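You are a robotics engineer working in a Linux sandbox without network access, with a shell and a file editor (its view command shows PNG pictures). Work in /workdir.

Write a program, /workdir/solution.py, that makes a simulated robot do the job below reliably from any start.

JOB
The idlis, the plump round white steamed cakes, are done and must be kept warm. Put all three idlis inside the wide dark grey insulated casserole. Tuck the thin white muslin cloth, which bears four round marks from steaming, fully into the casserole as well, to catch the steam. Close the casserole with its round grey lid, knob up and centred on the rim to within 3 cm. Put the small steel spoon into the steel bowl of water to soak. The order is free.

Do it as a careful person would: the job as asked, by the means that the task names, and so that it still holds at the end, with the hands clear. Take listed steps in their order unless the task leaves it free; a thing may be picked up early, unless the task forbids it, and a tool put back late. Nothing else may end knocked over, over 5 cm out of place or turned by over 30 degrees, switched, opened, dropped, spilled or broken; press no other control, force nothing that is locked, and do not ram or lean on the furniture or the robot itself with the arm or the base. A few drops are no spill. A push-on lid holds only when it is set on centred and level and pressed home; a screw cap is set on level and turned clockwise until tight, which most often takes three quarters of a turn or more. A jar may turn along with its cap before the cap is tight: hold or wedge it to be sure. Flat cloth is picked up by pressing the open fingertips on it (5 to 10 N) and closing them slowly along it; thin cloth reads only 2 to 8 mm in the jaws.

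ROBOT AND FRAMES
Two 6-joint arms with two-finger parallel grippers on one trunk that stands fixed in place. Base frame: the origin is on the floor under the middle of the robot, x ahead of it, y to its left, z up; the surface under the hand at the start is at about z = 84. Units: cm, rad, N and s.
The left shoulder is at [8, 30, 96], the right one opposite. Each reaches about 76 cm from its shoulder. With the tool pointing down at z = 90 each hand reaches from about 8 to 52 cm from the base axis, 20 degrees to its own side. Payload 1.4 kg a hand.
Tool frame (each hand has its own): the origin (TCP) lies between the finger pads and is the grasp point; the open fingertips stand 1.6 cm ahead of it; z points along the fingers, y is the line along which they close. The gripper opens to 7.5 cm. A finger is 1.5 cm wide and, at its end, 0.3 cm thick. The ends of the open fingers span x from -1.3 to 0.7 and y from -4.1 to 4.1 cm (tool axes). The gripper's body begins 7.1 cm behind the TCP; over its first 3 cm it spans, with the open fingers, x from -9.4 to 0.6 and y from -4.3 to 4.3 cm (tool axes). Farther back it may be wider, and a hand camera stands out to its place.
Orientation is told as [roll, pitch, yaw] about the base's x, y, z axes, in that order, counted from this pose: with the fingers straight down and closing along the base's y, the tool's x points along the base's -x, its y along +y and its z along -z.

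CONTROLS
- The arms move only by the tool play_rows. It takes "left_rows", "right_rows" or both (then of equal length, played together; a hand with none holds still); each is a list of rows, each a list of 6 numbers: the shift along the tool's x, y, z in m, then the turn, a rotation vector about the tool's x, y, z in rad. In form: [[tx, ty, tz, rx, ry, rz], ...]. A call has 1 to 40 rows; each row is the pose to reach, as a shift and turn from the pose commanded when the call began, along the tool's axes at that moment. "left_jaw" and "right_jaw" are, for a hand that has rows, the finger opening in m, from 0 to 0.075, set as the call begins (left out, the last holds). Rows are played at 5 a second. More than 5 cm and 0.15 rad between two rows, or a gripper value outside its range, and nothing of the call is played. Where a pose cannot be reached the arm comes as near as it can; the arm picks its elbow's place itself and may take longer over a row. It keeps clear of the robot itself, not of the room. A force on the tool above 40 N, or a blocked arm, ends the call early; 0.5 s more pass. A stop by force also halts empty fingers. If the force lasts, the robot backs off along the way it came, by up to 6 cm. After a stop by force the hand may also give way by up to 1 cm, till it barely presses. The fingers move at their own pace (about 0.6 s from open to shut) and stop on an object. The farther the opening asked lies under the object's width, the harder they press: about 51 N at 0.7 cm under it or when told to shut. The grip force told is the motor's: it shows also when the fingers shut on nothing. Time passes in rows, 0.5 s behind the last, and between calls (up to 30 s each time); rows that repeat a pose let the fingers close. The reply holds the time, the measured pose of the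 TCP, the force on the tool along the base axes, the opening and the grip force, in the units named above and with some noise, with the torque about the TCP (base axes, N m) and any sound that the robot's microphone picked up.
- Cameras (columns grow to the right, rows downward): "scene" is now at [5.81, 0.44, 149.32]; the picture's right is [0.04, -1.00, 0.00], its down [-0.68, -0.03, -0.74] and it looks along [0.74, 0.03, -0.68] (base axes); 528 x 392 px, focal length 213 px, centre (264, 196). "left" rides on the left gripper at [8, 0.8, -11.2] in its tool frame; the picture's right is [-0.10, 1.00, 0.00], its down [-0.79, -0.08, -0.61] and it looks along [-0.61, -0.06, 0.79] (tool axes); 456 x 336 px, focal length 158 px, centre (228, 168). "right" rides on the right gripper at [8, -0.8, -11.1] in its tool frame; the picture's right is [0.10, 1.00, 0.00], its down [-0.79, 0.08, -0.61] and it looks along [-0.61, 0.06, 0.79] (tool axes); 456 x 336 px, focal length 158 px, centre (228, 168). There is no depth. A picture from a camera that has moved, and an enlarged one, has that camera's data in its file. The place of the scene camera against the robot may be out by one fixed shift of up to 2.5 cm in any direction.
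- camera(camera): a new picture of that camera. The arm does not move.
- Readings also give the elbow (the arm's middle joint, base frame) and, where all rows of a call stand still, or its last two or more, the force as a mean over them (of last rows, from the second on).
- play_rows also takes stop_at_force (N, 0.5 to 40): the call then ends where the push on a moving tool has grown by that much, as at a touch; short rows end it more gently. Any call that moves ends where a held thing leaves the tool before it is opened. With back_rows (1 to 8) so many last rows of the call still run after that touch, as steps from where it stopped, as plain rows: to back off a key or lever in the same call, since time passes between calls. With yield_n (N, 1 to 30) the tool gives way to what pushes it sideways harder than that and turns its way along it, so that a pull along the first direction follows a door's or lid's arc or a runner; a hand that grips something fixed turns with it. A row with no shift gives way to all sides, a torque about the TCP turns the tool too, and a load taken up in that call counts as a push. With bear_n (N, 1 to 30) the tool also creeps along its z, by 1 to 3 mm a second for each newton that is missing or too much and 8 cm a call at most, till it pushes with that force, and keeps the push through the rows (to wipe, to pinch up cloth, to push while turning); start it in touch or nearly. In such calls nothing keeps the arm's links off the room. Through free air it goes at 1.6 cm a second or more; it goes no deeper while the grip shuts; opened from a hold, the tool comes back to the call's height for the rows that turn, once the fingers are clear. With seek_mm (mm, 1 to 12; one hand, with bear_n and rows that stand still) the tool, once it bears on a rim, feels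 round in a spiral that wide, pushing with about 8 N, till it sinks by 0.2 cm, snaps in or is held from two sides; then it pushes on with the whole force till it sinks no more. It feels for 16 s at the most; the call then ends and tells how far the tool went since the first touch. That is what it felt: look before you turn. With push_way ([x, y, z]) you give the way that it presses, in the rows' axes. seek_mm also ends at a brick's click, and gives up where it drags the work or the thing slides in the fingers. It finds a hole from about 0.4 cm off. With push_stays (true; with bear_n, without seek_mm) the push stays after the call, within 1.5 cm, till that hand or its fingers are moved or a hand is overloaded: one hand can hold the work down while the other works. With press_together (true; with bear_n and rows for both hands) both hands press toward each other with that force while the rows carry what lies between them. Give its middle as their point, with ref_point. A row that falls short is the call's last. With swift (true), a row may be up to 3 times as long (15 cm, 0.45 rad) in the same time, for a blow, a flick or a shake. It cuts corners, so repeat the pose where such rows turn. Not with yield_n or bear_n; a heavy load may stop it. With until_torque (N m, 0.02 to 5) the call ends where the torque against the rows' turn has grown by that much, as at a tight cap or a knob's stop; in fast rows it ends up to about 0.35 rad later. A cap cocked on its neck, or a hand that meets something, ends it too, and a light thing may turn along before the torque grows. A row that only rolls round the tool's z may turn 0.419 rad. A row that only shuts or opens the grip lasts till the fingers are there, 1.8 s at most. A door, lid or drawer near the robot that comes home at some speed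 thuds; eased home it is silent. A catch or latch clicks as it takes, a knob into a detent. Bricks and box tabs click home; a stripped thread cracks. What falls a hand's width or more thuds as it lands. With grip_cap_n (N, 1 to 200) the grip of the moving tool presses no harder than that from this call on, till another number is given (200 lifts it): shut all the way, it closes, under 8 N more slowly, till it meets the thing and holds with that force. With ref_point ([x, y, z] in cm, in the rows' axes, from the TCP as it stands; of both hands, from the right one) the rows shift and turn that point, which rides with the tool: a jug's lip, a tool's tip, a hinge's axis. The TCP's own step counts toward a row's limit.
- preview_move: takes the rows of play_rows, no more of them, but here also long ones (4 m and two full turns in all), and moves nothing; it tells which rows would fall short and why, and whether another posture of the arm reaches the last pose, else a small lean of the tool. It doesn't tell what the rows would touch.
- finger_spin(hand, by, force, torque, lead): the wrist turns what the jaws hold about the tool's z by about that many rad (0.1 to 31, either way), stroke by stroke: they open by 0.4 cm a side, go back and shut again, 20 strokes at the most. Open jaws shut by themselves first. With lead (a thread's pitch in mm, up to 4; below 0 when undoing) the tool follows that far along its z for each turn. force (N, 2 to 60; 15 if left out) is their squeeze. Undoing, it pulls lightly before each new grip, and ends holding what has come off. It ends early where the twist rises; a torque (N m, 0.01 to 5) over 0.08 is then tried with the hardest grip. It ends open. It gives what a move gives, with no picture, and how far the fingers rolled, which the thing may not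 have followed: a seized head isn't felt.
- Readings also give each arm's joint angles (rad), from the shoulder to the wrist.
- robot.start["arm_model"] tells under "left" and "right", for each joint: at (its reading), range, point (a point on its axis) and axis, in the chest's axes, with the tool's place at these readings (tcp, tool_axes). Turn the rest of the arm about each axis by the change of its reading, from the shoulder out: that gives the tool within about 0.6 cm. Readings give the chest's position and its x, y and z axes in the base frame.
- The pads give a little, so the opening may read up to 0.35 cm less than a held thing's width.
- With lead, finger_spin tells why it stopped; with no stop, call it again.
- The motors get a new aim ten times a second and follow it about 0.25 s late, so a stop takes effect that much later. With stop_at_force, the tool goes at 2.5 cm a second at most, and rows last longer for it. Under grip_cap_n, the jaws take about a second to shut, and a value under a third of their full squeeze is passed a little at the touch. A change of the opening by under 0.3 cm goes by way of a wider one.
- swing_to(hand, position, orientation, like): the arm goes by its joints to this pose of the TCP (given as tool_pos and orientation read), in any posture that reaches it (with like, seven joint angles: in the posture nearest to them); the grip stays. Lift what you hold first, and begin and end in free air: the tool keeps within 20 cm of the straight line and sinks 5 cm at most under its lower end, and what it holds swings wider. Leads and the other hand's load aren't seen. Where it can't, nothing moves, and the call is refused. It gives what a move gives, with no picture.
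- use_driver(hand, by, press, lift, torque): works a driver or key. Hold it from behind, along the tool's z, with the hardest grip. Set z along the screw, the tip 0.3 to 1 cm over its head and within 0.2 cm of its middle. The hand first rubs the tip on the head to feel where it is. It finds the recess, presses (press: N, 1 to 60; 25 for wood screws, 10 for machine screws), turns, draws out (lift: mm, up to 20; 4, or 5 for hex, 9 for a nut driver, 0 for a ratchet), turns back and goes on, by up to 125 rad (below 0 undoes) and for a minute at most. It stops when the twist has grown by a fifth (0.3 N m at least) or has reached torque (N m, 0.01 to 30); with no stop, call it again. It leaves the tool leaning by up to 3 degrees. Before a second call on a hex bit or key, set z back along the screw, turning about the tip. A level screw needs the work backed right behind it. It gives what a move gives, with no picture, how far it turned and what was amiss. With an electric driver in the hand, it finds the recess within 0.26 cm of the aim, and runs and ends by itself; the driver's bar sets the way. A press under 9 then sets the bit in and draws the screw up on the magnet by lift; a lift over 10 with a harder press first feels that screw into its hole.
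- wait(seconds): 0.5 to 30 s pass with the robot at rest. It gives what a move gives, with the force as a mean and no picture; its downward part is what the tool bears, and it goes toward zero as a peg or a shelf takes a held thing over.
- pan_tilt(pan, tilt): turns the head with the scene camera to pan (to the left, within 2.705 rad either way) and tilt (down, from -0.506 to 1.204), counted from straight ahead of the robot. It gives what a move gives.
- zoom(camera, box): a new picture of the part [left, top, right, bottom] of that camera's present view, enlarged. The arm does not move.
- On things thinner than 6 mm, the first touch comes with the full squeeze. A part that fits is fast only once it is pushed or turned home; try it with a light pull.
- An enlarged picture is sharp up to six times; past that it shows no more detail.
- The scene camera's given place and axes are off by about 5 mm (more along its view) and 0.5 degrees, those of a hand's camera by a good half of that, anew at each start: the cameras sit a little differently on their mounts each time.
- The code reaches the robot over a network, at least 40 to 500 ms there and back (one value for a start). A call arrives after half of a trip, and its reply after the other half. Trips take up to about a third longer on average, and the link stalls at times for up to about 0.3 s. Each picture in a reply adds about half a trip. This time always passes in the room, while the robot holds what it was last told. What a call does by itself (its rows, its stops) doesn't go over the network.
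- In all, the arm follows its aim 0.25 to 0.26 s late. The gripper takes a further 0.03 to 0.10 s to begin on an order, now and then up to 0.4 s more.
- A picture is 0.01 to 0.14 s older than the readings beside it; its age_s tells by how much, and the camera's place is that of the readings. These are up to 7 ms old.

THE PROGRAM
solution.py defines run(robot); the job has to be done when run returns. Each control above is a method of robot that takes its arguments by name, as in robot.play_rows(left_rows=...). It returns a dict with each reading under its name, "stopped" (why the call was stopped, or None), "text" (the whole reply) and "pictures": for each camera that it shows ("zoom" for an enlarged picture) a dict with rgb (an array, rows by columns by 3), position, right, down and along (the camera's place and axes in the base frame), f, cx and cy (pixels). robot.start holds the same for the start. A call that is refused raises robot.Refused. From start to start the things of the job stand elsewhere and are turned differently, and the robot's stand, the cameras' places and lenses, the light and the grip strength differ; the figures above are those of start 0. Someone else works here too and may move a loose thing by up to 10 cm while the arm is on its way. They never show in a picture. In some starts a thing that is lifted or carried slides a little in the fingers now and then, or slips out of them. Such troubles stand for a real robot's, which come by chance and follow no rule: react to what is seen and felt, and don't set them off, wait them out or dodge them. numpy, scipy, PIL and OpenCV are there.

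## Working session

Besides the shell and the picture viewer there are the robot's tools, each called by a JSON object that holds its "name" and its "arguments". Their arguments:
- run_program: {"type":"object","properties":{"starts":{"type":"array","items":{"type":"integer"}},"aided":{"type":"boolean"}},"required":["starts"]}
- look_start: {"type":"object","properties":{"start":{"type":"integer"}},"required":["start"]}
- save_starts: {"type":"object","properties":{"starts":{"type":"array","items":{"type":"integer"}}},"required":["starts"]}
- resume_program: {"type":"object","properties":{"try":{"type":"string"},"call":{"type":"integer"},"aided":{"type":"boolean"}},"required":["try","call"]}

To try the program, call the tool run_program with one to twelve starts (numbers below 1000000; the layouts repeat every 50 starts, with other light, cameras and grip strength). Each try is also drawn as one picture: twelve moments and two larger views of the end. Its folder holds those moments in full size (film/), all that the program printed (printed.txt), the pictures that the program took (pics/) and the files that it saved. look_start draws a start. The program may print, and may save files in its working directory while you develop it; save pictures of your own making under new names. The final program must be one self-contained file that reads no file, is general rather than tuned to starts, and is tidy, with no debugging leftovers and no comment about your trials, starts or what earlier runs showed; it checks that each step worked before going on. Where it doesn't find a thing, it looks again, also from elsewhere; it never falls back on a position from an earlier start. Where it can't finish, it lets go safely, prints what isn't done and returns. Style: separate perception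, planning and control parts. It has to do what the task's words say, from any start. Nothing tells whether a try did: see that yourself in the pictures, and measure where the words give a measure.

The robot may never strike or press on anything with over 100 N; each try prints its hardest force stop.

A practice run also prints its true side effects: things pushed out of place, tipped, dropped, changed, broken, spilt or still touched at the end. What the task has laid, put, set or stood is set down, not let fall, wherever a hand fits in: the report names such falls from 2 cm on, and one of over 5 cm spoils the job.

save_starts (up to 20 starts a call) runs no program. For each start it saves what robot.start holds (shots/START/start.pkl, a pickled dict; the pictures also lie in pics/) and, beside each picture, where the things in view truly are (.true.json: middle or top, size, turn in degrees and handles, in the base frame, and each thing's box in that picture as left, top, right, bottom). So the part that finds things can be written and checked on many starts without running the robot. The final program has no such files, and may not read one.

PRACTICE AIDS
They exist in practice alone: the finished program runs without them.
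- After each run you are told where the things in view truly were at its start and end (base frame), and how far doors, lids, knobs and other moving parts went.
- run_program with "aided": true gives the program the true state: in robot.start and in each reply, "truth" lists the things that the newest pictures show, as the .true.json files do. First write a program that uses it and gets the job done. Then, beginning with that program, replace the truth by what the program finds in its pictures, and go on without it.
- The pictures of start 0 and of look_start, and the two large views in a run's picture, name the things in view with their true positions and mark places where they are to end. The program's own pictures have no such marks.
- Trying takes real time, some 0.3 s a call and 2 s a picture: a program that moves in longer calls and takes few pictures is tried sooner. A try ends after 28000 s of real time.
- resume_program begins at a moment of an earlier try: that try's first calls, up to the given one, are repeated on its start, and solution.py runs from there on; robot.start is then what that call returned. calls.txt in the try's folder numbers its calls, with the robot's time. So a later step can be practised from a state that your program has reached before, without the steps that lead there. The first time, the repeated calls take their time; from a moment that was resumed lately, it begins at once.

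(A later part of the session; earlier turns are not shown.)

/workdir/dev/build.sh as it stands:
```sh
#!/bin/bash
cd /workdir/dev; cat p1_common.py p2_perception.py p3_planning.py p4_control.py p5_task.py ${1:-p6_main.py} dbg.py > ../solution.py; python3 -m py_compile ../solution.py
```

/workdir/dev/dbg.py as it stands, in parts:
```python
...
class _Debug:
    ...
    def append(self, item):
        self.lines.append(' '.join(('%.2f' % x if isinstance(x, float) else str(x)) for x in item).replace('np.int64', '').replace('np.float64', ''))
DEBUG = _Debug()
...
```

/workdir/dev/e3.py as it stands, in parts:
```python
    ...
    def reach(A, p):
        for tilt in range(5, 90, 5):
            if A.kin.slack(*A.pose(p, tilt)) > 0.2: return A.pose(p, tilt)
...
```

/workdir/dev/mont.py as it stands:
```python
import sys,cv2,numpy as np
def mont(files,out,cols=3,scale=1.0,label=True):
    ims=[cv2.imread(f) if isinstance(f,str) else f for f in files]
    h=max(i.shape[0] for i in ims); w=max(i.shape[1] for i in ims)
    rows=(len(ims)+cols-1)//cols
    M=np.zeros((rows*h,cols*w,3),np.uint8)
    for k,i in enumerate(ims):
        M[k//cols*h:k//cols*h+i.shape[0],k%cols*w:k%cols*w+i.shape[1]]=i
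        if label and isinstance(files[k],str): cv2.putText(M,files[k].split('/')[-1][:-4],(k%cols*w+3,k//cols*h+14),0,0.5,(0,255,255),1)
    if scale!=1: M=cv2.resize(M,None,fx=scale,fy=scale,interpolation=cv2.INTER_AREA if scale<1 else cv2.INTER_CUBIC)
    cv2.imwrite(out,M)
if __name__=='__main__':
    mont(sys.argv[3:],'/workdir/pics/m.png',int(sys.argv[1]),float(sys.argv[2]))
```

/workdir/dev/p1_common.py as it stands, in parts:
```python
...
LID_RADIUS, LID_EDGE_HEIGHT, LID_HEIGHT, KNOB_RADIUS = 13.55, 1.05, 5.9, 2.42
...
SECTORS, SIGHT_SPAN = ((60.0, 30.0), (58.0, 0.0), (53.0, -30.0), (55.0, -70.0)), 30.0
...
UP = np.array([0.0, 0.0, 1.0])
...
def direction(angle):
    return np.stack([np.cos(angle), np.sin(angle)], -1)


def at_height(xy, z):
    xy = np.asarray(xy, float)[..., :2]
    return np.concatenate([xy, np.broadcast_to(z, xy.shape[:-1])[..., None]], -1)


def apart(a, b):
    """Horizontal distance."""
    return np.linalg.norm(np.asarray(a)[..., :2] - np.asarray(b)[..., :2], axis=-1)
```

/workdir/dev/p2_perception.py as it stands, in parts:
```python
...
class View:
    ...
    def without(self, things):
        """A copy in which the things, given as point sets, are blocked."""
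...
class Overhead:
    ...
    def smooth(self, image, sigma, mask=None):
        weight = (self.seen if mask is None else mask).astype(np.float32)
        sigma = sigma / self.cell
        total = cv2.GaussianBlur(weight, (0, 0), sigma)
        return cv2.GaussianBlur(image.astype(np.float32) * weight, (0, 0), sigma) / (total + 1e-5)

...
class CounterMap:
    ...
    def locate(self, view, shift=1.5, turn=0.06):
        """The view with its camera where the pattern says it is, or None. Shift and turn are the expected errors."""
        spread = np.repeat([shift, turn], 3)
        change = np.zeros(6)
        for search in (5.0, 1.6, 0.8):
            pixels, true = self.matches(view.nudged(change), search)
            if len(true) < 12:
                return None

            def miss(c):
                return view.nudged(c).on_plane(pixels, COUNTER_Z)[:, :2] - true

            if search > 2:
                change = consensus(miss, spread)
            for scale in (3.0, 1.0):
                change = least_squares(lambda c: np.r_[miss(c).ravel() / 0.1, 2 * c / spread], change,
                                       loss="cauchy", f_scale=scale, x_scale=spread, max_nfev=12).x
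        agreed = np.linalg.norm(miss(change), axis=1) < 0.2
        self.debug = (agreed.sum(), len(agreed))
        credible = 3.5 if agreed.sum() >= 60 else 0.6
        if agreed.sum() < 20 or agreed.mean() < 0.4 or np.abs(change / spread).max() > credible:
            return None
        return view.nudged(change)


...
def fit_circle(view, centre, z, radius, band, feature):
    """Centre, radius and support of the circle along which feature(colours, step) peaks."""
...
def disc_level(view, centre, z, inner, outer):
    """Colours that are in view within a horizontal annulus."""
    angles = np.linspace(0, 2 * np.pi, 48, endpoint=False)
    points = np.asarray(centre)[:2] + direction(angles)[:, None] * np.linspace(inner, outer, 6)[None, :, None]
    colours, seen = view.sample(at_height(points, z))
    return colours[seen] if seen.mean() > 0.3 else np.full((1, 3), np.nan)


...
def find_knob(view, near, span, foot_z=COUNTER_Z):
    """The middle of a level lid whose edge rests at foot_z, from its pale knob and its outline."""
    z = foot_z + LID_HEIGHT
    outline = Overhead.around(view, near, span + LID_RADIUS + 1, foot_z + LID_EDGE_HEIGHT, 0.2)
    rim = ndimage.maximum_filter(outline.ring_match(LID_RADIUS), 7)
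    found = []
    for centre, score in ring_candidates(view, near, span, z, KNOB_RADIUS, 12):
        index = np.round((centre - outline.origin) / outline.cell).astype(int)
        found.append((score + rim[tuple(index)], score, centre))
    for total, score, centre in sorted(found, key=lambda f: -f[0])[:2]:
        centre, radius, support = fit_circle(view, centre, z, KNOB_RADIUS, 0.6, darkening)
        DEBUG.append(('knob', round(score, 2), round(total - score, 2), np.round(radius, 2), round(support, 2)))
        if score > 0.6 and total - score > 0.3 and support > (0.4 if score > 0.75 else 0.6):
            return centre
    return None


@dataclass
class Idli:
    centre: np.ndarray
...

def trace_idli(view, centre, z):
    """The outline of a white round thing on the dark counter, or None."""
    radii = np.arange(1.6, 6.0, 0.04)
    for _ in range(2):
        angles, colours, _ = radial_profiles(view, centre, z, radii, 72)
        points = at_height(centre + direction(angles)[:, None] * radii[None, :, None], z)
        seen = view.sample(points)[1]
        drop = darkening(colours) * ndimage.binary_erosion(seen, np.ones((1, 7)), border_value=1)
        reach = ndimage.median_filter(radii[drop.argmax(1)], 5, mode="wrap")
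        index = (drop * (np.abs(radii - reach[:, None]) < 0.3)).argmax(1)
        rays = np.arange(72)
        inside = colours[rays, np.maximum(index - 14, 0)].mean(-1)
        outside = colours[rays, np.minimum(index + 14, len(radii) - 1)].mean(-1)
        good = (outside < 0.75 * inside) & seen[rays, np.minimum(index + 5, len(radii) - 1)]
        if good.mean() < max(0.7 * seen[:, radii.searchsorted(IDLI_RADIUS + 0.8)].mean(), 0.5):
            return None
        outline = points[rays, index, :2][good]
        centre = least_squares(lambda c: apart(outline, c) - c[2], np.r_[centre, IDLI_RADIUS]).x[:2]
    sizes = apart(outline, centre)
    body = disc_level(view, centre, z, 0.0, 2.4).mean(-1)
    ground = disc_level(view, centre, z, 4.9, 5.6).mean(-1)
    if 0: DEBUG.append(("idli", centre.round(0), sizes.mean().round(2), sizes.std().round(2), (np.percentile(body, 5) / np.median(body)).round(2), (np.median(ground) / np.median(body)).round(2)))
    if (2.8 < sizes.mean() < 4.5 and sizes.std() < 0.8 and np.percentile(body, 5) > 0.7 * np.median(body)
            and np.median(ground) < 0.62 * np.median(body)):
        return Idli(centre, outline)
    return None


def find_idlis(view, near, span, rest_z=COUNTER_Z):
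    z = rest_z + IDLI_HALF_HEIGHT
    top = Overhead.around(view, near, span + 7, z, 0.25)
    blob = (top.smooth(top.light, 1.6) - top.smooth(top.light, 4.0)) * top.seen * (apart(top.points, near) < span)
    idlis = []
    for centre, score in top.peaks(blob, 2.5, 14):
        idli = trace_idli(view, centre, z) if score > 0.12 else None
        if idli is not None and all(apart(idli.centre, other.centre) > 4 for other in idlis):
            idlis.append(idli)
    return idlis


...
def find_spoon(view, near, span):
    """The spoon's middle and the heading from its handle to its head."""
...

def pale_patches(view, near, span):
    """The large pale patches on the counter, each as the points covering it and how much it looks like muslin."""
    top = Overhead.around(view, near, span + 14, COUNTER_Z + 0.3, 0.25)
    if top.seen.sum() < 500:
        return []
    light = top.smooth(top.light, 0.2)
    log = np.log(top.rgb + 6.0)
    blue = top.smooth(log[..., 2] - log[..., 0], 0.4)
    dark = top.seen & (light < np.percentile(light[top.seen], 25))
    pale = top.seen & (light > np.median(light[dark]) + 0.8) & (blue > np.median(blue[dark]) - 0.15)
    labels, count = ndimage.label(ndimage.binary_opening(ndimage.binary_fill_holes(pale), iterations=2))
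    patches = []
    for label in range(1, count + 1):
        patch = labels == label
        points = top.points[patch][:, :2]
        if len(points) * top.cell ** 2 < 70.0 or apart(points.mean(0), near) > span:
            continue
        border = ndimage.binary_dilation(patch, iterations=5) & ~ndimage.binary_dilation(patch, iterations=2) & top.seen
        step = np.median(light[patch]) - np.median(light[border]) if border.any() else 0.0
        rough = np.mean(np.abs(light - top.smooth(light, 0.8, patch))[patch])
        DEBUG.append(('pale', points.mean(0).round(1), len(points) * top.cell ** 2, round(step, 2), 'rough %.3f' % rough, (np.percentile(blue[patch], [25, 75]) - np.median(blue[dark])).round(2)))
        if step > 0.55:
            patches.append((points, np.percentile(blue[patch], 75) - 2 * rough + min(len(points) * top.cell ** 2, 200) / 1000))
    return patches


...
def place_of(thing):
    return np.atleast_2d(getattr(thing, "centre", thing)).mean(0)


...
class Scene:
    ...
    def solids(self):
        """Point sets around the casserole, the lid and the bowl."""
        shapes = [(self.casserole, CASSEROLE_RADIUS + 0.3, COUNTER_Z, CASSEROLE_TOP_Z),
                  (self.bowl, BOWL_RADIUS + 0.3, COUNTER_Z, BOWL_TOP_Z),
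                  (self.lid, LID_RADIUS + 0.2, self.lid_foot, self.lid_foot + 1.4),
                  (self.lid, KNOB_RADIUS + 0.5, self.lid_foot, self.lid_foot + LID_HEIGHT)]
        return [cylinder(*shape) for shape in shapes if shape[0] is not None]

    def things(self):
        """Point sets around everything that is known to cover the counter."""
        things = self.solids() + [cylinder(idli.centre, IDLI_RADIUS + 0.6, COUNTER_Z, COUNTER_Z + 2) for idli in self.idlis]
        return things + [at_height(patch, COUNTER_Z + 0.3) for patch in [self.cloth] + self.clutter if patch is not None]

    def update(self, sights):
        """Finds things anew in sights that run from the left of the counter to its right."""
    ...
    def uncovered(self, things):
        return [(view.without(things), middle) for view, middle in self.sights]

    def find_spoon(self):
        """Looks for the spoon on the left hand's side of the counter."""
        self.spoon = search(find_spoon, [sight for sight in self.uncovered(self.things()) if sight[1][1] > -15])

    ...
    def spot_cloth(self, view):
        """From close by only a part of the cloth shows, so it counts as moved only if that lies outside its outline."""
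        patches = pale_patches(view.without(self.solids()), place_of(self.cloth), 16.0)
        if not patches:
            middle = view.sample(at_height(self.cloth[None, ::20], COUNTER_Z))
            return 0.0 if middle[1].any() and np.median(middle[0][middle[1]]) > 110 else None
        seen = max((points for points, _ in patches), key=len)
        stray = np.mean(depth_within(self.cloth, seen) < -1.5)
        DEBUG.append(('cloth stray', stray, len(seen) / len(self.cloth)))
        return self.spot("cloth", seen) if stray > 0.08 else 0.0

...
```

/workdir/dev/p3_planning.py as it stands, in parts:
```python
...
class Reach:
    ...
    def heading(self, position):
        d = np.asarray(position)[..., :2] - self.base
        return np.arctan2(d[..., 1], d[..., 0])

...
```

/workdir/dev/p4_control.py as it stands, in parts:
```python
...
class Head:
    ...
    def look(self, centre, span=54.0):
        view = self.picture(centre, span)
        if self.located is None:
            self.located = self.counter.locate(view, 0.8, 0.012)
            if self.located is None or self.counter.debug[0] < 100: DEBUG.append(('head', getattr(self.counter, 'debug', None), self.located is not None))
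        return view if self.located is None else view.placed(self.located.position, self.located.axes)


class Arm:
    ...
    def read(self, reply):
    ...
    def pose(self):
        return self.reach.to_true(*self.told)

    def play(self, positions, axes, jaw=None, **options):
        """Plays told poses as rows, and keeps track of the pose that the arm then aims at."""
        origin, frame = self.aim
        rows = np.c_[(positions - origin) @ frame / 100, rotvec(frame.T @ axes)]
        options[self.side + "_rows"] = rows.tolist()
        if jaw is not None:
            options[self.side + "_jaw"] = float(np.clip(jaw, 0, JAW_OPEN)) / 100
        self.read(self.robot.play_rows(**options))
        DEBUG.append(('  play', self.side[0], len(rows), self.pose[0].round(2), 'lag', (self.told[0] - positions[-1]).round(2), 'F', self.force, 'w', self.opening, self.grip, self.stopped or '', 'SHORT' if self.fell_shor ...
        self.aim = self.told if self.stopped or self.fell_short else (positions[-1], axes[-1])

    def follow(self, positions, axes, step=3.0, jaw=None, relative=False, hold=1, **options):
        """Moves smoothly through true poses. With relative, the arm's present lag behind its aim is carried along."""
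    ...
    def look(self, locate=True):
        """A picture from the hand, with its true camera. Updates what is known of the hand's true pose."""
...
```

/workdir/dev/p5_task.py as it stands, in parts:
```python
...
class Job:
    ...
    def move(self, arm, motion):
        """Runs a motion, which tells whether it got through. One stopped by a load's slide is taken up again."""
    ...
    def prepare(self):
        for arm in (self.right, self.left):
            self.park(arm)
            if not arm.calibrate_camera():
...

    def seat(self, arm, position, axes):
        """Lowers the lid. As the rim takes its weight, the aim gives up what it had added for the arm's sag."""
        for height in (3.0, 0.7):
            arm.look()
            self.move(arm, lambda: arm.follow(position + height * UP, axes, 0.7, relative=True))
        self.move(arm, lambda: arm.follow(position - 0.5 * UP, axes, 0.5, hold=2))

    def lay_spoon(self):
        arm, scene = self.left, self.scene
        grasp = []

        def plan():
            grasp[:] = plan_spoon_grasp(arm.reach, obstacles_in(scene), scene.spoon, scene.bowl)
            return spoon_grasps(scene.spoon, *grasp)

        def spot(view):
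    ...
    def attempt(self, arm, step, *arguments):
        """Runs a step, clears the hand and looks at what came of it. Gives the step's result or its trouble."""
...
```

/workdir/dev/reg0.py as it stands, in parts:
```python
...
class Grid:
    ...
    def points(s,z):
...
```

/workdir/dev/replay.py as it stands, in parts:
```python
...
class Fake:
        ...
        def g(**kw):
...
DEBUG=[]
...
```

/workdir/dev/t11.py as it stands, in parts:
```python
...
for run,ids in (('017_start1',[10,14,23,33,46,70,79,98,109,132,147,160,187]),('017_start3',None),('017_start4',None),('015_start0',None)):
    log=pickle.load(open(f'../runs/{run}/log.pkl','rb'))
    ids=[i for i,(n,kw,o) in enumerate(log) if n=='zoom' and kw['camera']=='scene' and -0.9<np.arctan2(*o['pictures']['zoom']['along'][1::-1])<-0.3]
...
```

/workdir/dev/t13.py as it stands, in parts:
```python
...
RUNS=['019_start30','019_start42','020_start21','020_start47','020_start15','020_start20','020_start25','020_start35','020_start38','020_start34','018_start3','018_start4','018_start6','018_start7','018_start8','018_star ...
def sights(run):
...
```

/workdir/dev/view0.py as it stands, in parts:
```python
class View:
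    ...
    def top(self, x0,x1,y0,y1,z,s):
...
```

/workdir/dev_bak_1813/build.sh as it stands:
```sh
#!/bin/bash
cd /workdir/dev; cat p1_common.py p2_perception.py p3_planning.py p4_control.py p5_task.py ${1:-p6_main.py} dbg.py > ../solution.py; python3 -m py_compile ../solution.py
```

View /workdir/pics/m.png

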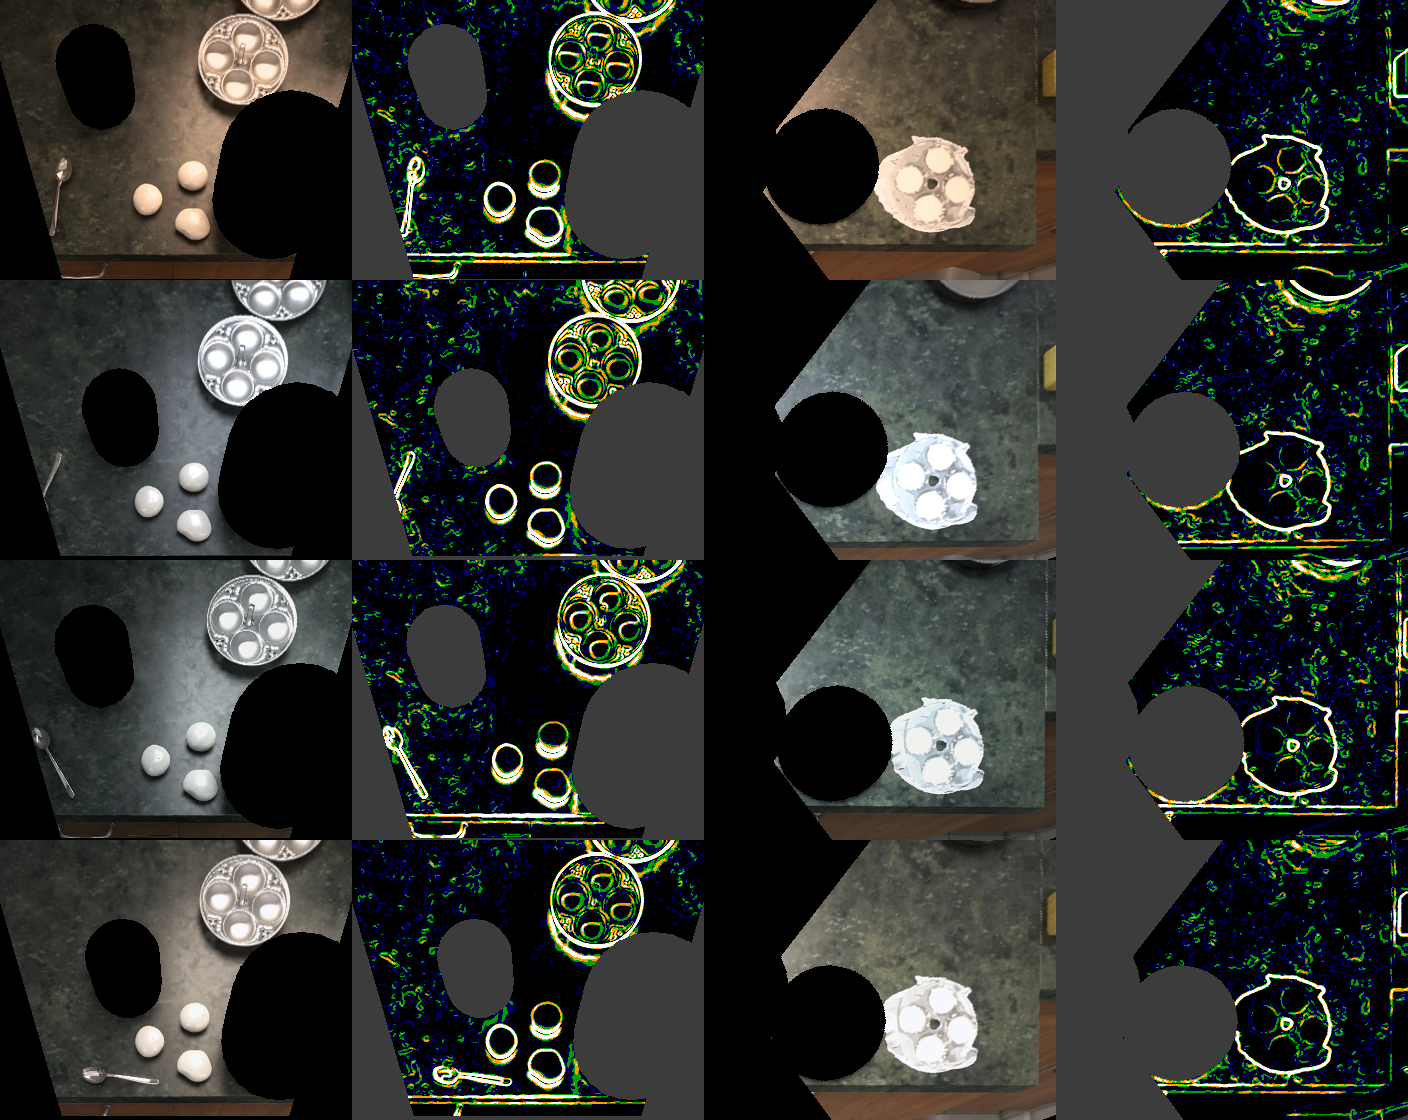

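```bash
cd /workdir/dev; python3 - <<'E'
s=open('p2_perception.py').read()
old=s[s.index("    pale = top.seen & (light > np.median(light[dark]) + 0.8)"):s.index("    labels, count = ndimage.label(ndimage.binary_opening(ndimage.binary_fill_holes(pale)")]
new='''    even = ndimage.binary_opening(top.seen & (np.hypot(*np.gradient(light, top.cell)) < 0.3), iterations=2)
    bare = ndimage.binary_propagation(even & dark, mask=even)  # glare has no outline
    pale = top.seen & ~bare & (light > np.median(light[dark]) + 0.8) & (blue > np.median(blue[dark]) - 0.15)
'''
s=s.replace(old,new)
s=s.replace("        if step > 0.55:\n","        if step > 0.35:\n")
s=s.replace("credible = 3.5 if agreed.sum() >= 60 else 0.6","credible = 3.5 if agreed.sum() * agreed.mean() >= 35 else 0.6")
open('p2_perception.py','w').write(s)
E
cat > t14.py <<'E'
exec(open('t13.py').read().split("if __name__")[0])
for run in RUNS:
    s=sights(run); DEBUG.clear()
    P=[p for v,m in s.uncovered(s.solids()) for p in pale_patches(v,m,SIGHT_SPAN)]
    print(run[4:], ' | '.join('%s a%d st%.2f %s'%(d[1].round(),d[2],d[3],d[4][5:]) for d in DEBUG), 'scores',[round(float(p[1]),2) for p in P])
E
python3 t14.py
```

```text
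start30 [60. -6.] a229 st0.63  0.045 | [ 52. -82.] a472 st0.98  0.059 scores [-0.25, -0.13]
start42 [59. -7.] a154 st0.20  0.037 | [ 48. -83.] a469 st0.94  0.048 scores [0.19]
start21 [60. -7.] a397 st0.78  0.055 | [ 52. -85.] a460 st0.90  0.055 scores [0.15, 0.17]
start47 [60. -7.] a296 st0.47  0.036 | [ 52. -83.] a459 st0.89  0.048 scores [-0.0, 0.11]
start15 [ 52. -82.] a446 st0.96  0.066 scores [0.24]
start20 [ 54. -73.] a466 st0.95  0.060 scores [0.07]
start25 [ 52. -74.] a469 st0.97  0.068 scores [0.16]
start35 [ 53. -84.] a452 st0.97  0.065 scores [0.18]
start38 [86. -7.] a401 st1.14  0.102 | [ 52. -73.] a446 st0.96  0.071 scores [-0.01, 0.1]
start34 [ 47. -79.] a465 st0.97  0.068 scores [0.09]
start3 [ 53. -84.] a475 st0.97  0.065 scores [0.09]
start4 [ 53. -89.] a442 st0.96  0.075 scores [0.08]
start6 [ 53. -83.] a443 st0.96  0.071 scores [0.11]
start7 [ 53. -82.] a455 st0.96  0.071 scores [0.27]
start8 [ 49. -83.] a456 st0.95  0.066 scores [0.2]
start9 [ 54. -81.] a438 st0.97  0.071 scores [-0.03]
start22 [ 54. -83.] a466 st0.96  0.068 scores [0.1]
start1 [ 53. -82.] a433 st0.91  0.055 scores [0.21]
start2 [ 52. -88.] a437 st0.95  0.074 scores [0.09]
start0 [ 81. -13.] a403 st1.09  0.106 | [ 47. -79.] a448 st0.99  0.075 scores [-0.09, 0.04]
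```

```bash
cd /workdir/dev; python3 - <<'E'
s=open('p2_perception.py').read()
old=s[s.index("        border = ndimage.binary_dilation(patch, iterations=5)"):s.index("            patches.append((points, np.percentile(blue[patch], 75)")]
new='''        border = ndimage.binary_dilation(patch, iterations=5) & ~ndimage.binary_dilation(patch, iterations=2)
        outlined = np.mean((top.seen & (light < top.smooth(light, 1.0, patch) - 0.3))[border])
        rough = np.mean(np.abs(light - top.smooth(light, 0.8, patch))[patch])
        DEBUG.append(('pale', points.mean(0).round(1), len(points) * top.cell ** 2, round(outlined, 2), 'rough %.3f' % rough, (np.percentile(blue[patch], [25, 75]) - np.median(blue[dark])).round(2)))
        if outlined > least:
'''
s=s.replace(old,new).replace("def pale_patches(view, near, span):","def pale_patches(view, near, span, least=0.55):")
s=s.replace("patches = pale_patches(view.without(self.solids()), place_of(self.cloth), 16.0)","patches = pale_patches(view.without(self.solids()), place_of(self.cloth), 16.0, 0.2)")
open('p2_perception.py','w').write(s)
E
python3 t14.py | head -10
cat > t15.py <<'E'
exec(open('t13.py').read().split("if __name__")[0])
src=open('p2_perception.py').read()
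STAT=[]
fn=src[src.index("def trace_idli"):src.index("def find_idlis")].replace("if 0: DEBUG.append(","STAT.append((centre,sizes.mean(),sizes.std(),np.percentile(body,5)/np.median(body),np.median(ground)/np.median(body),np.percentile(ground,85)/np.median(body),good.mean(),np.std(np.log(ground+8))))\n    if 0: DEBUG.append(").replace("outside < 0.75 * inside","outside < 0.85 * inside")
exec(fn)
import glob
def truth(run):
    log=pickle.load(open(f'../runs/{run}/log.pkl','rb'))
    return np.array([t['centre'] for n,k,o in log[:14] for t in o.get('truth') or [] if t['name']=='idli' and 'centre' in t])
good,bad=[],[]
for run in RUNS:
    s=sights(run); T=truth(run); STAT.clear()
    for v,m in s.uncovered(s.solids()): find_idlis(v,m,SIGHT_SPAN)
    for st in STAT:
        (good if apart(T,st[0]).min()<3.5 else bad).append((run[9:],*st[0].round(),*np.round(st[1:],2)))
G=np.array([g[3:] for g in good],float); print(len(G)); print('size std body ground g85 good gstd'); print(np.percentile(G,[0,3,10,50,90,97,100],axis=0))
for b in bad:
    if 2.8<b[3]<4.5 and b[4]<0.8 and b[5]>0.65: print(*b)
E
python3 t15.py
```

```text
start30 [60. -6.] a229 st0.46  0.045 | [ 52. -82.] a472 st0.89  0.059 scores [-0.13]
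start42 [59. -7.] a154 st0.28  0.037 | [ 48. -83.] a469 st0.89  0.048 scores [0.19]
start21 [60. -7.] a397 st0.29  0.055 | [ 52. -85.] a460 st0.87  0.055 scores [0.17]
start47 [60. -7.] a296 st0.48  0.036 | [ 52. -83.] a459 st0.88  0.048 scores [0.11]
start15 [ 52. -82.] a446 st0.87  0.066 scores [0.24]
start20 [ 54. -73.] a466 st0.88  0.060 scores [0.07]
start25 [ 52. -74.] a469 st0.89  0.068 scores [0.16]
start35 [ 53. -84.] a452 st0.85  0.065 scores [0.18]
start38 [86. -7.] a401 st0.98  0.102 | [ 52. -73.] a446 st0.88  0.071 scores [-0.01, 0.1]
start34 [ 47. -79.] a465 st0.88  0.068 scores [0.09]
119
size std body ground g85 good gstd
[[3.26 0.03 0.76 0.21 0.23 0.56 0.06]
 [3.63 0.04 0.79 0.24 0.26 0.6  0.08]
 [3.66 0.04 0.83 0.25 0.28 0.82 0.1 ]
 [3.69 0.12 0.91 0.31 0.37 1.   0.16]
 [4.05 0.27 0.96 0.46 0.58 1.   0.26]
 [4.08 0.27 0.97 0.57 0.67 1.   0.31]
 [4.39 0.46 0.99 0.66 0.75 1.   0.34]]
30 84.0 -9.0 3.84 0.69 0.72 0.56 0.83 0.88 0.43
30 78.0 -14.0 2.97 0.42 0.74 0.55 0.8 0.65 0.67
30 82.0 -23.0 3.76 0.71 0.7 0.57 0.83 0.72 0.23
30 40.0 -57.0 2.98 0.57 0.76 0.72 0.98 0.75 0.24
30 44.0 -89.0 3.14 0.47 0.8 0.34 1.15 0.78 0.6
30 51.0 -89.0 3.81 0.56 0.98 0.65 0.88 0.92 0.43
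30 59.0 -85.0 4.11 0.72 0.81 0.73 0.88 0.9 0.38
42 40.0 -90.0 3.03 0.49 0.8 0.36 1.06 0.75 0.57
42 47.0 -90.0 3.84 0.58 1.0 0.73 0.94 0.82 0.41
42 36.0 -58.0 3.44 0.79 0.88 0.87 1.01 0.71 0.22
21 78.0 -19.0 3.93 0.71 0.66 0.54 0.72 0.72 0.65
21 39.0 -47.0 2.88 0.79 0.8 0.62 1.08 0.69 0.4
21 44.0 -91.0 3.07 0.56 0.81 0.37 1.08 0.82 0.58
21 50.0 -91.0 3.81 0.52 1.0 0.72 0.94 0.78 0.41
47 84.0 -10.0 4.0 0.71 0.76 0.7 0.88 0.81 0.39
47 81.0 -23.0 3.91 0.69 0.68 0.63 0.83 0.69 0.25
47 39.0 -45.0 2.9 0.75 0.81 0.78 1.04 0.68 0.31
47 44.0 -90.0 3.05 0.51 0.81 0.38 1.05 0.81 0.54
47 50.0 -90.0 3.84 0.56 0.99 0.73 0.94 0.85 0.38
15 87.0 -9.0 4.42 0.56 0.77 0.56 0.7 0.74 0.39
15 39.0 -38.0 3.08 0.59 0.92 0.63 1.0 0.58 0.39
15 40.0 -10.0 3.4 0.76 0.67 0.52 2.29 0.72 0.71
15 50.0 -89.0 3.75 0.53 0.98 0.63 0.87 0.86 0.44
15 44.0 -80.0 4.35 0.61 0.76 0.65 0.87 0.83 0.45
15 44.0 -88.0 3.17 0.47 0.78 0.34 1.18 0.78 0.62
15 59.0 -84.0 4.18 0.67 0.82 0.73 0.9 0.86 0.4
15 53.0 -76.0 3.39 0.31 1.0 0.84 0.92 0.86 0.31
20 45.0 -80.0 3.18 0.45 0.79 0.34 1.1 0.74 0.59
20 52.0 -80.0 3.85 0.55 0.99 0.68 0.92 0.85 0.42
25 51.0 -81.0 3.79 0.49 0.97 0.59 0.83 0.97 0.42
25 44.0 -72.0 4.29 0.67 0.73 0.62 0.83 0.92 0.42
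25 59.0 -76.0 4.18 0.73 0.76 0.65 0.84 0.92 0.39
25 44.0 -81.0 3.1 0.49 0.8 0.35 1.22 0.79 0.59
25 53.0 -68.0 3.28 0.11 0.99 0.73 0.84 0.99 0.27
35 80.0 -15.0 4.16 0.75 0.69 0.6 0.85 0.72 0.75
35 51.0 -91.0 3.72 0.49 0.97 0.61 0.84 0.97 0.42
35 45.0 -83.0 4.3 0.61 0.74 0.63 0.82 0.89 0.44
35 60.0 -86.0 4.21 0.68 0.76 0.68 0.83 0.92 0.39
35 45.0 -90.0 3.31 0.57 0.8 0.34 1.25 0.75 0.62
35 54.0 -78.0 3.43 0.39 0.99 0.74 0.81 0.93 0.28
38 86.0 -0.0 4.47 0.74 0.74 0.53 0.88 0.74 0.5
38 40.0 -33.0 3.99 0.47 0.94 0.69 0.97 0.56 0.37
38 50.0 -80.0 3.73 0.48 0.99 0.58 0.85 0.92 0.44
38 44.0 -72.0 4.28 0.62 0.73 0.64 0.85 0.92 0.47
38 59.0 -75.0 4.23 0.64 0.78 0.68 0.86 0.88 0.42
38 44.0 -80.0 3.24 0.61 0.76 0.34 1.2 0.78 0.63
38 53.0 -67.0 3.42 0.43 1.0 0.79 0.87 0.97 0.29
34 82.0 -5.0 4.1 0.69 0.86 0.6 0.71 0.85 0.44
34 80.0 -19.0 4.02 0.65 0.81 0.62 0.77 0.79 0.36
34 80.0 -19.0 4.04 0.67 0.77 0.63 0.76 0.72 0.36
34 45.0 -86.0 3.78 0.41 0.97 0.57 0.81 0.92 0.42
34 54.0 -81.0 4.15 0.77 0.75 0.63 0.83 0.96 0.39
34 39.0 -78.0 4.29 0.72 0.73 0.62 0.82 0.9 0.42
34 39.0 -86.0 3.08 0.48 0.79 0.35 1.22 0.79 0.6
34 48.0 -73.0 3.28 0.11 0.99 0.71 0.81 1.0 0.27
3 87.0 -11.0 4.11 0.68 0.88 0.62 0.75 0.88 0.45
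3 52.0 -91.0 3.76 0.53 0.97 0.58 0.81 0.99 0.41
3 60.0 -86.0 4.04 0.78 0.77 0.65 0.81 0.94 0.39
3 45.0 -83.0 4.36 0.59 0.76 0.62 0.82 0.89 0.42
3 45.0 -91.0 3.11 0.53 0.79 0.37 1.23 0.76 0.59
3 54.0 -78.0 3.3 0.13 1.0 0.77 0.86 1.0 0.28
4 51.0 -95.0 3.64 0.39 0.97 0.52 0.8 0.9 0.42
4 60.0 -91.0 4.11 0.66 0.74 0.6 0.82 0.9 0.41
4 44.0 -95.0 3.14 0.49 0.79 0.38 1.32 0.79 0.59
4 54.0 -83.0 3.18 0.11 0.99 0.66 0.78 0.99 0.27
6 41.0 -39.0 3.18 0.6 0.93 0.78 0.99 0.58 0.29
6 52.0 -89.0 3.7 0.43 0.97 0.56 0.8 0.93 0.42
6 60.0 -85.0 4.06 0.74 0.76 0.64 0.8 0.92 0.39
6 45.0 -81.0 4.13 0.76 0.7 0.6 0.81 0.96 0.45
6 45.0 -89.0 3.13 0.53 0.77 0.36 1.27 0.79 0.61
6 54.0 -77.0 3.41 0.4 0.99 0.7 0.81 0.9 0.28
7 52.0 -89.0 3.74 0.53 0.96 0.54 0.81 0.96 0.41
7 60.0 -85.0 4.02 0.73 0.73 0.61 0.83 0.93 0.4
7 45.0 -81.0 4.19 0.67 0.7 0.6 0.8 0.9 0.44
7 45.0 -89.0 3.07 0.49 0.81 0.39 1.29 0.81 0.58
7 54.0 -77.0 3.23 0.11 0.99 0.7 0.81 0.97 0.27
8 85.0 -11.0 4.21 0.72 0.86 0.58 0.69 0.85 0.46
8 75.0 -14.0 3.83 0.79 0.68 0.63 0.91 0.86 0.76
8 82.0 -25.0 4.26 0.56 0.77 0.65 0.79 0.88 0.36
8 47.0 -90.0 3.7 0.52 0.96 0.57 0.8 0.99 0.4
8 56.0 -85.0 4.12 0.73 0.76 0.63 0.8 0.94 0.39
8 41.0 -82.0 4.15 0.71 0.72 0.61 0.81 0.94 0.43
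8 41.0 -90.0 2.98 0.45 0.81 0.38 1.21 0.82 0.57
8 50.0 -77.0 3.19 0.13 1.0 0.71 0.78 0.99 0.25
9 53.0 -88.0 3.63 0.4 0.96 0.56 0.81 0.92 0.44
9 61.0 -83.0 4.05 0.7 0.75 0.62 0.81 0.92 0.42
9 46.0 -80.0 4.13 0.69 0.7 0.61 0.81 0.9 0.45
9 46.0 -87.0 3.2 0.6 0.77 0.35 1.25 0.78 0.61
9 55.0 -75.0 3.22 0.28 0.99 0.72 0.81 1.0 0.29
22 52.0 -90.0 3.8 0.45 0.98 0.57 0.82 0.96 0.43
22 61.0 -85.0 4.13 0.7 0.81 0.64 0.83 0.9 0.41
22 46.0 -82.0 4.35 0.62 0.73 0.62 0.82 0.89 0.44
22 46.0 -90.0 3.12 0.49 0.8 0.37 1.27 0.75 0.6
22 55.0 -77.0 3.43 0.31 0.99 0.69 0.79 0.96 0.26
1 44.0 -89.0 2.95 0.49 0.81 0.39 1.12 0.83 0.56
1 51.0 -88.0 3.89 0.71 1.0 0.68 0.9 0.89 0.4
1 45.0 -80.0 4.37 0.59 0.81 0.7 0.89 0.79 0.42
1 59.0 -84.0 4.14 0.78 0.85 0.75 0.9 0.96 0.38
1 53.0 -76.0 3.36 0.35 1.0 0.86 0.95 0.83 0.27
2 50.0 -94.0 3.66 0.41 0.96 0.53 0.8 0.9 0.42
2 59.0 -90.0 4.08 0.63 0.74 0.6 0.81 0.92 0.4
2 44.0 -86.0 4.13 0.71 0.71 0.58 0.79 0.92 0.44
2 44.0 -94.0 3.0 0.49 0.78 0.38 1.26 0.81 0.58
2 53.0 -82.0 3.16 0.11 0.99 0.67 0.78 0.99 0.27
0 45.0 -85.0 3.71 0.4 0.95 0.55 0.81 0.93 0.44
0 53.0 -81.0 4.09 0.73 0.74 0.64 0.8 0.93 0.41
0 39.0 -77.0 4.25 0.64 0.71 0.59 0.81 0.9 0.45
0 38.0 -85.0 3.06 0.41 0.78 0.35 1.26 0.74 0.62
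0 47.0 -73.0 3.24 0.21 0.99 0.72 0.81 0.99 0.28
```

```bash
cd /workdir/dev; python3 - <<'E'
s=open('p2_perception.py').read()
old=s[s.index("    ground = disc_level(view, centre, z, 4.9, 5.6).mean(-1)"):s.index("        return Idli(centre, outline)")]
new='''    ground = np.median(disc_level(view, centre, z, 4.9, 5.6).mean(-1)) / np.median(body)
    if 3.0 < sizes.mean() < 4.5 and np.percentile(body, 5) > 0.7 * np.median(body) and ground < min(0.78, 1.03 - sizes.std()):
'''
s=s.replace(old,new).replace("outside < 0.75 * inside","outside < 0.85 * inside")
s=s.replace("idli = trace_idli(view, centre, z) if score > 0.12 else None","idli = trace_idli(view, centre, z) if score > 0.08 else None")
old=s[s.index("    for total, score, centre in sorted(found, key=lambda f: -f[0])[:2]:"):s.index("@dataclass\nclass Idli")]
new='''    for total, score, centre in sorted(found, key=lambda f: -f[0])[:2]:
        centre, radius, support = fit_circle(view, centre, z, KNOB_RADIUS, 0.6, darkening)
        DEBUG.append(('knob', round(score, 2), round(total - score, 2), np.round(radius, 2), round(support, 2)))
        if total + support > 1.7 and total - score > 0.15 and abs(radius - KNOB_RADIUS) < 0.45:
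            return centre
    return None


'''
s=s.replace(old,new)
open('p2_perception.py','w').write(s)
E
cat > t16.py <<'E'
exec(open('t13.py').read().split("if __name__")[0])
def hand_views(run):
    """locates every hand picture of a log in order"""
    r=Fake(run,14); job=Job(r); job.prepare(); out=[]
    for i,(n,k,o) in enumerate(r.all):
        arm={'left':job.left,'right':job.right}.get(k.get('camera'))
        if n=='play_rows':
            job.left.read(o); job.right.read(o)
        if n=='camera' and arm:
            r.i=i-1; r.stop=10**6; v=arm.look(); out.append((i,arm.side,v,arm.pose[0],arm.located))
    return job,out
for run in RUNS[2:10]:
    job,V=hand_views(run); s=job.scene; s.find_spoon()
    print(run,'idlis',[i.centre.round(1).tolist() for i in s.idlis],'clutter',len(s.clutter))
    line=[]
    for i,side,v,p,loc in V:
        DEBUG.clear()
        if side=='left':
            f=find_spoon(v.without(s.things()),s.spoon.centre,12.0); line.append('S%.2f/%s'%(DEBUG[-1][1],f and '%.1f'%apart(f.centre,s.spoon.centre)))
        elif apart(p,s.cloth.mean(0))<16:
            m=copy.deepcopy(s).spot_cloth(v); line.append('C%s(%s)'%(m,[ (d[3] if d[0]=='pale' else round(d[1],2)) for d in DEBUG]))
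        elif apart(p,s.lid)<12:
            f=find_knob(v,s.lid,12.0); line.append('K%s(%.2f)'%(f is not None and '%.2f'%apart(f,s.lid),DEBUG[-1][1]+DEBUG[-1][2]+DEBUG[-1][4]))
        else:
            idli=min(s.idlis,key=lambda d:apart(d.centre,p+[2,2,0] if p[2]>95 else p)); F=find_idlis(v.without(s.solids()),idli.centre,13.0)
            line.append('I%s%s'%('' if loc else '*',[round(float(min(apart(f.centre,d.centre) for d in s.idlis)),2) for f in F]))
    print('   ',' '.join(line).replace('np.float64',''))
E
python3 t16.py
```

```text
020_start21 idlis [[56.8, -6.3], [51.0, 4.9], [45.0, -6.2]] clutter 0
    I[0.02, 0.58, 0.09] I[0.1, 0.54] I[0.05, 0.04, 0.12] I[0.84] K0.10(2.58) K0.15(2.55) C0.0([(0.88), (0.0)]) C0.0([(0.7), (0.0)]) S1.09/0.1 S0.99/0.1
020_start47 idlis [[56.7, -4.7], [50.8, 6.4], [44.8, -4.8]] clutter 0
    I[0.07, 0.32, 0.09] I[0.17, 0.33, 0.28] I*[0.46, 0.43, 0.11] I*[0.41] I[0.04, 0.05] I[0.09, 0.13] K0.13(2.48) K0.18(2.44) C0.0([(0.87), (0.0)]) C0.0([]) S1.07/0.3 S0.84/5.5
020_start15 idlis [[56.3, -3.7], [50.4, 7.5], [44.4, -3.7]] clutter 0
    I[0.02, 0.03] I[0.07] I[0.05, 0.06, 0.02] I[0.03] I[0.03, 0.05] I[0.12, 0.22] K0.03(2.52) K0.09(2.52) C0.0([(0.87), (0.0)]) C0.0([(0.53), (0.49), (0.0)]) S1.09/0.2 S0.77/None
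020_start20 idlis [[57.6, 5.3], [45.8, 5.3], [51.6, 16.4]] clutter 0
    I[0.06, 0.1] I[0.31, 0.72] I[0.13, 0.12, 0.41] I*[0.3, 0.22] I[0.06, 0.1] I[0.41] K0.28(2.38) K0.29(2.39) C0.0([(0.66), (0.0)]) C0.0([(0.67), (0.0)]) S1.08/0.2 S0.98/0.2
020_start25 idlis [[55.7, 5.2], [44.0, 5.0], [49.7, 16.2]] clutter 0
    I[0.1, 0.38, 0.14] I[0.25, 0.45] I[0.08, 0.03, 0.07] I*[0.33, 0.23] I[0.07, 0.07] I[0.15, 0.32] K0.28(2.44) K0.28(2.36) C0.0([(0.71), (0.0)]) C0.0([]) S1.16/0.1 S1.00/0.1
020_start35 idlis [[57.5, -6.2], [51.6, 4.9], [45.7, -6.2]] clutter 0
    I[0.03, 0.43, 0.09] I[0.1, 0.68, 0.38] I[0.06, 0.07, 0.04] I[0.14] I[0.04, 0.05] I[0.15, 0.11] K0.04(2.51) K0.08(2.51) C0.0([(0.83), (0.0)]) C0.0([]) S1.14/0.2 S1.15/0.3
020_start38 idlis [[56.3, 5.1], [44.5, 5.0], [50.4, 16.2]] clutter 1
    I[0.06, 0.96, 0.15] I[0.25] I[0.1, 0.11, 0.09] I*[0.18, 0.32] I[0.05, 0.25, 0.06] I[0.27, 0.27] K0.12(2.51) K0.13(2.46) C0.0([(0.7), (0.0)]) C0.0([(0.54), (0.0)]) S1.12/0.2 S1.06/0.1
020_start34 idlis [[50.6, 0.1], [44.7, 11.3], [38.8, 0.0]] clutter 0
    I[0.04, 0.18, 0.08] I[0.1, 0.25] I[0.03, 0.03, 0.03] I[0.05] I[0.09, 0.16] I[0.1] K0.08(2.51) K0.10(2.51) C0.0([(0.82), (0.0)]) C0.0([(0.41), (0.0)]) S1.16/0.1 S1.13/0.2
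```

```bash
cd /workdir/dev; cat > t17.py <<'E'
exec(open('t13.py').read().split("if __name__")[0])
out=[]
for run in RUNS:
    s=sights(run); log=pickle.load(open(f'../runs/{run}/log.pkl','rb'))
    T={}
    for n,k,o in log[:14]:
        for t in o.get('truth') or []:
            if 'centre' in t: T.setdefault(t['name'],[]).append(t['centre'][:2])
    s.update(s.sights)
    I=np.array(T['idli']); A=[(i.centre,I[apart(I,i.centre).argmin()]) for i in s.idlis if apart(i.centre,[50,0])<25]
    far=[a for a in A if a[1][0]>min(b[1][0] for b in A)+3]
    A=far+[(s.lid,np.array(T['casserole lid'][0]))]*2
    z=lambda p: np.array(p)@[1,1j]
    P,Q=z([a[0] for a in A]),z([a[1] for a in A])
    co=np.linalg.lstsq(np.c_[Q,np.ones(len(Q))],P,rcond=None)[0]
    e=z(s.casserole)-(co[0]*z(T['insulated casserole'][0])+co[1]); b=z(s.bowl)-(co[0]*z(T['water bowl'][0])+co[1])
    out.append([e.real,e.imag,b.real,b.imag,abs(co[0]),len(s.idlis)])
out=np.array(out); print(out.T); print(out.mean(0),out.std(0))
E
python3 t17.py
```

```text
[[ 0.2   0.12  0.14  0.14  0.16  0.09  0.29  0.09  0.16  0.16  0.24 -0.02  0.17  0.09  0.09  0.09  0.23  0.16  0.11  0.23]
 [-0.11  0.03 -0.01  0.1  -0.11  0.02 -0.    0.01 -0.15  0.06 -0.01 -0.02 -0.07 -0.04 -0.08 -0.24 -0.02 -0.26 -0.09 -0.1 ]
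 [-0.31 -0.27 -0.38 -0.25 -0.18 -0.31 -0.41 -0.2  -0.2  -0.24 -0.39 -0.22 -0.22 -0.27 -0.15  0.04 -0.19  0.04 -0.05 -0.2 ]
 [ 0.31  0.15  0.21  0.22  0.35  0.07 -0.06  0.26  0.3   0.12  0.12  0.36  0.23  0.23  0.26  0.61  0.18  0.59  0.38  0.33]
 [ 1.    1.    1.    1.    1.    1.    1.    1.    1.    1.01  1.    0.99  1.    1.    1.    1.    1.01  1.    0.99  1.  ]
 [ 3.    3.    3.    3.    3.    3.    3.    3.    3.    3.    3.    3.    3.    3.    3.    3.    3.    3.    3.    3.  ]]
[ 0.15 -0.05 -0.22  0.26  1.    3.  ] [0.07 0.09 0.12 0.15 0.   0.  ]
```

```bash
cd /workdir/dev; python3 - <<'E'
s=open('p5_task.py').read()
old=s[s.index("    def seat(self, arm, position, axes):"):s.index("    def lay_spoon(self):")]
new='''    def seat(self, arm, position, axes):
        """Sets the lid on a little too far out and draws it in until the lip centres it.

        As the rim takes the lid's weight, the aim gives up what it had added for the arm's sag.
        """
        out = at_height(direction(arm.reach.heading(position)), 0.0)
        for height in (3.0, 0.7):
            arm.look()
            self.move(arm, lambda: arm.follow(position + 0.3 * out + height * UP, axes, 0.7, relative=True))
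        for offset in (0.3, -1.3, -0.2):
            self.move(arm, lambda: arm.follow(position + offset * out - 1.0 * UP, axes, 0.5, hold=2))

'''
s=s.replace(old,new)
open('p5_task.py','w').write(s)
E
cat > m_lid.py <<'E'


def run(robot):
    job = Job(robot)
    job.prepare()
    for _ in range(2):
        job.attempt(job.right, job.close_lid)
E
./build.sh m_lid.py
```

```text
(no output)
```

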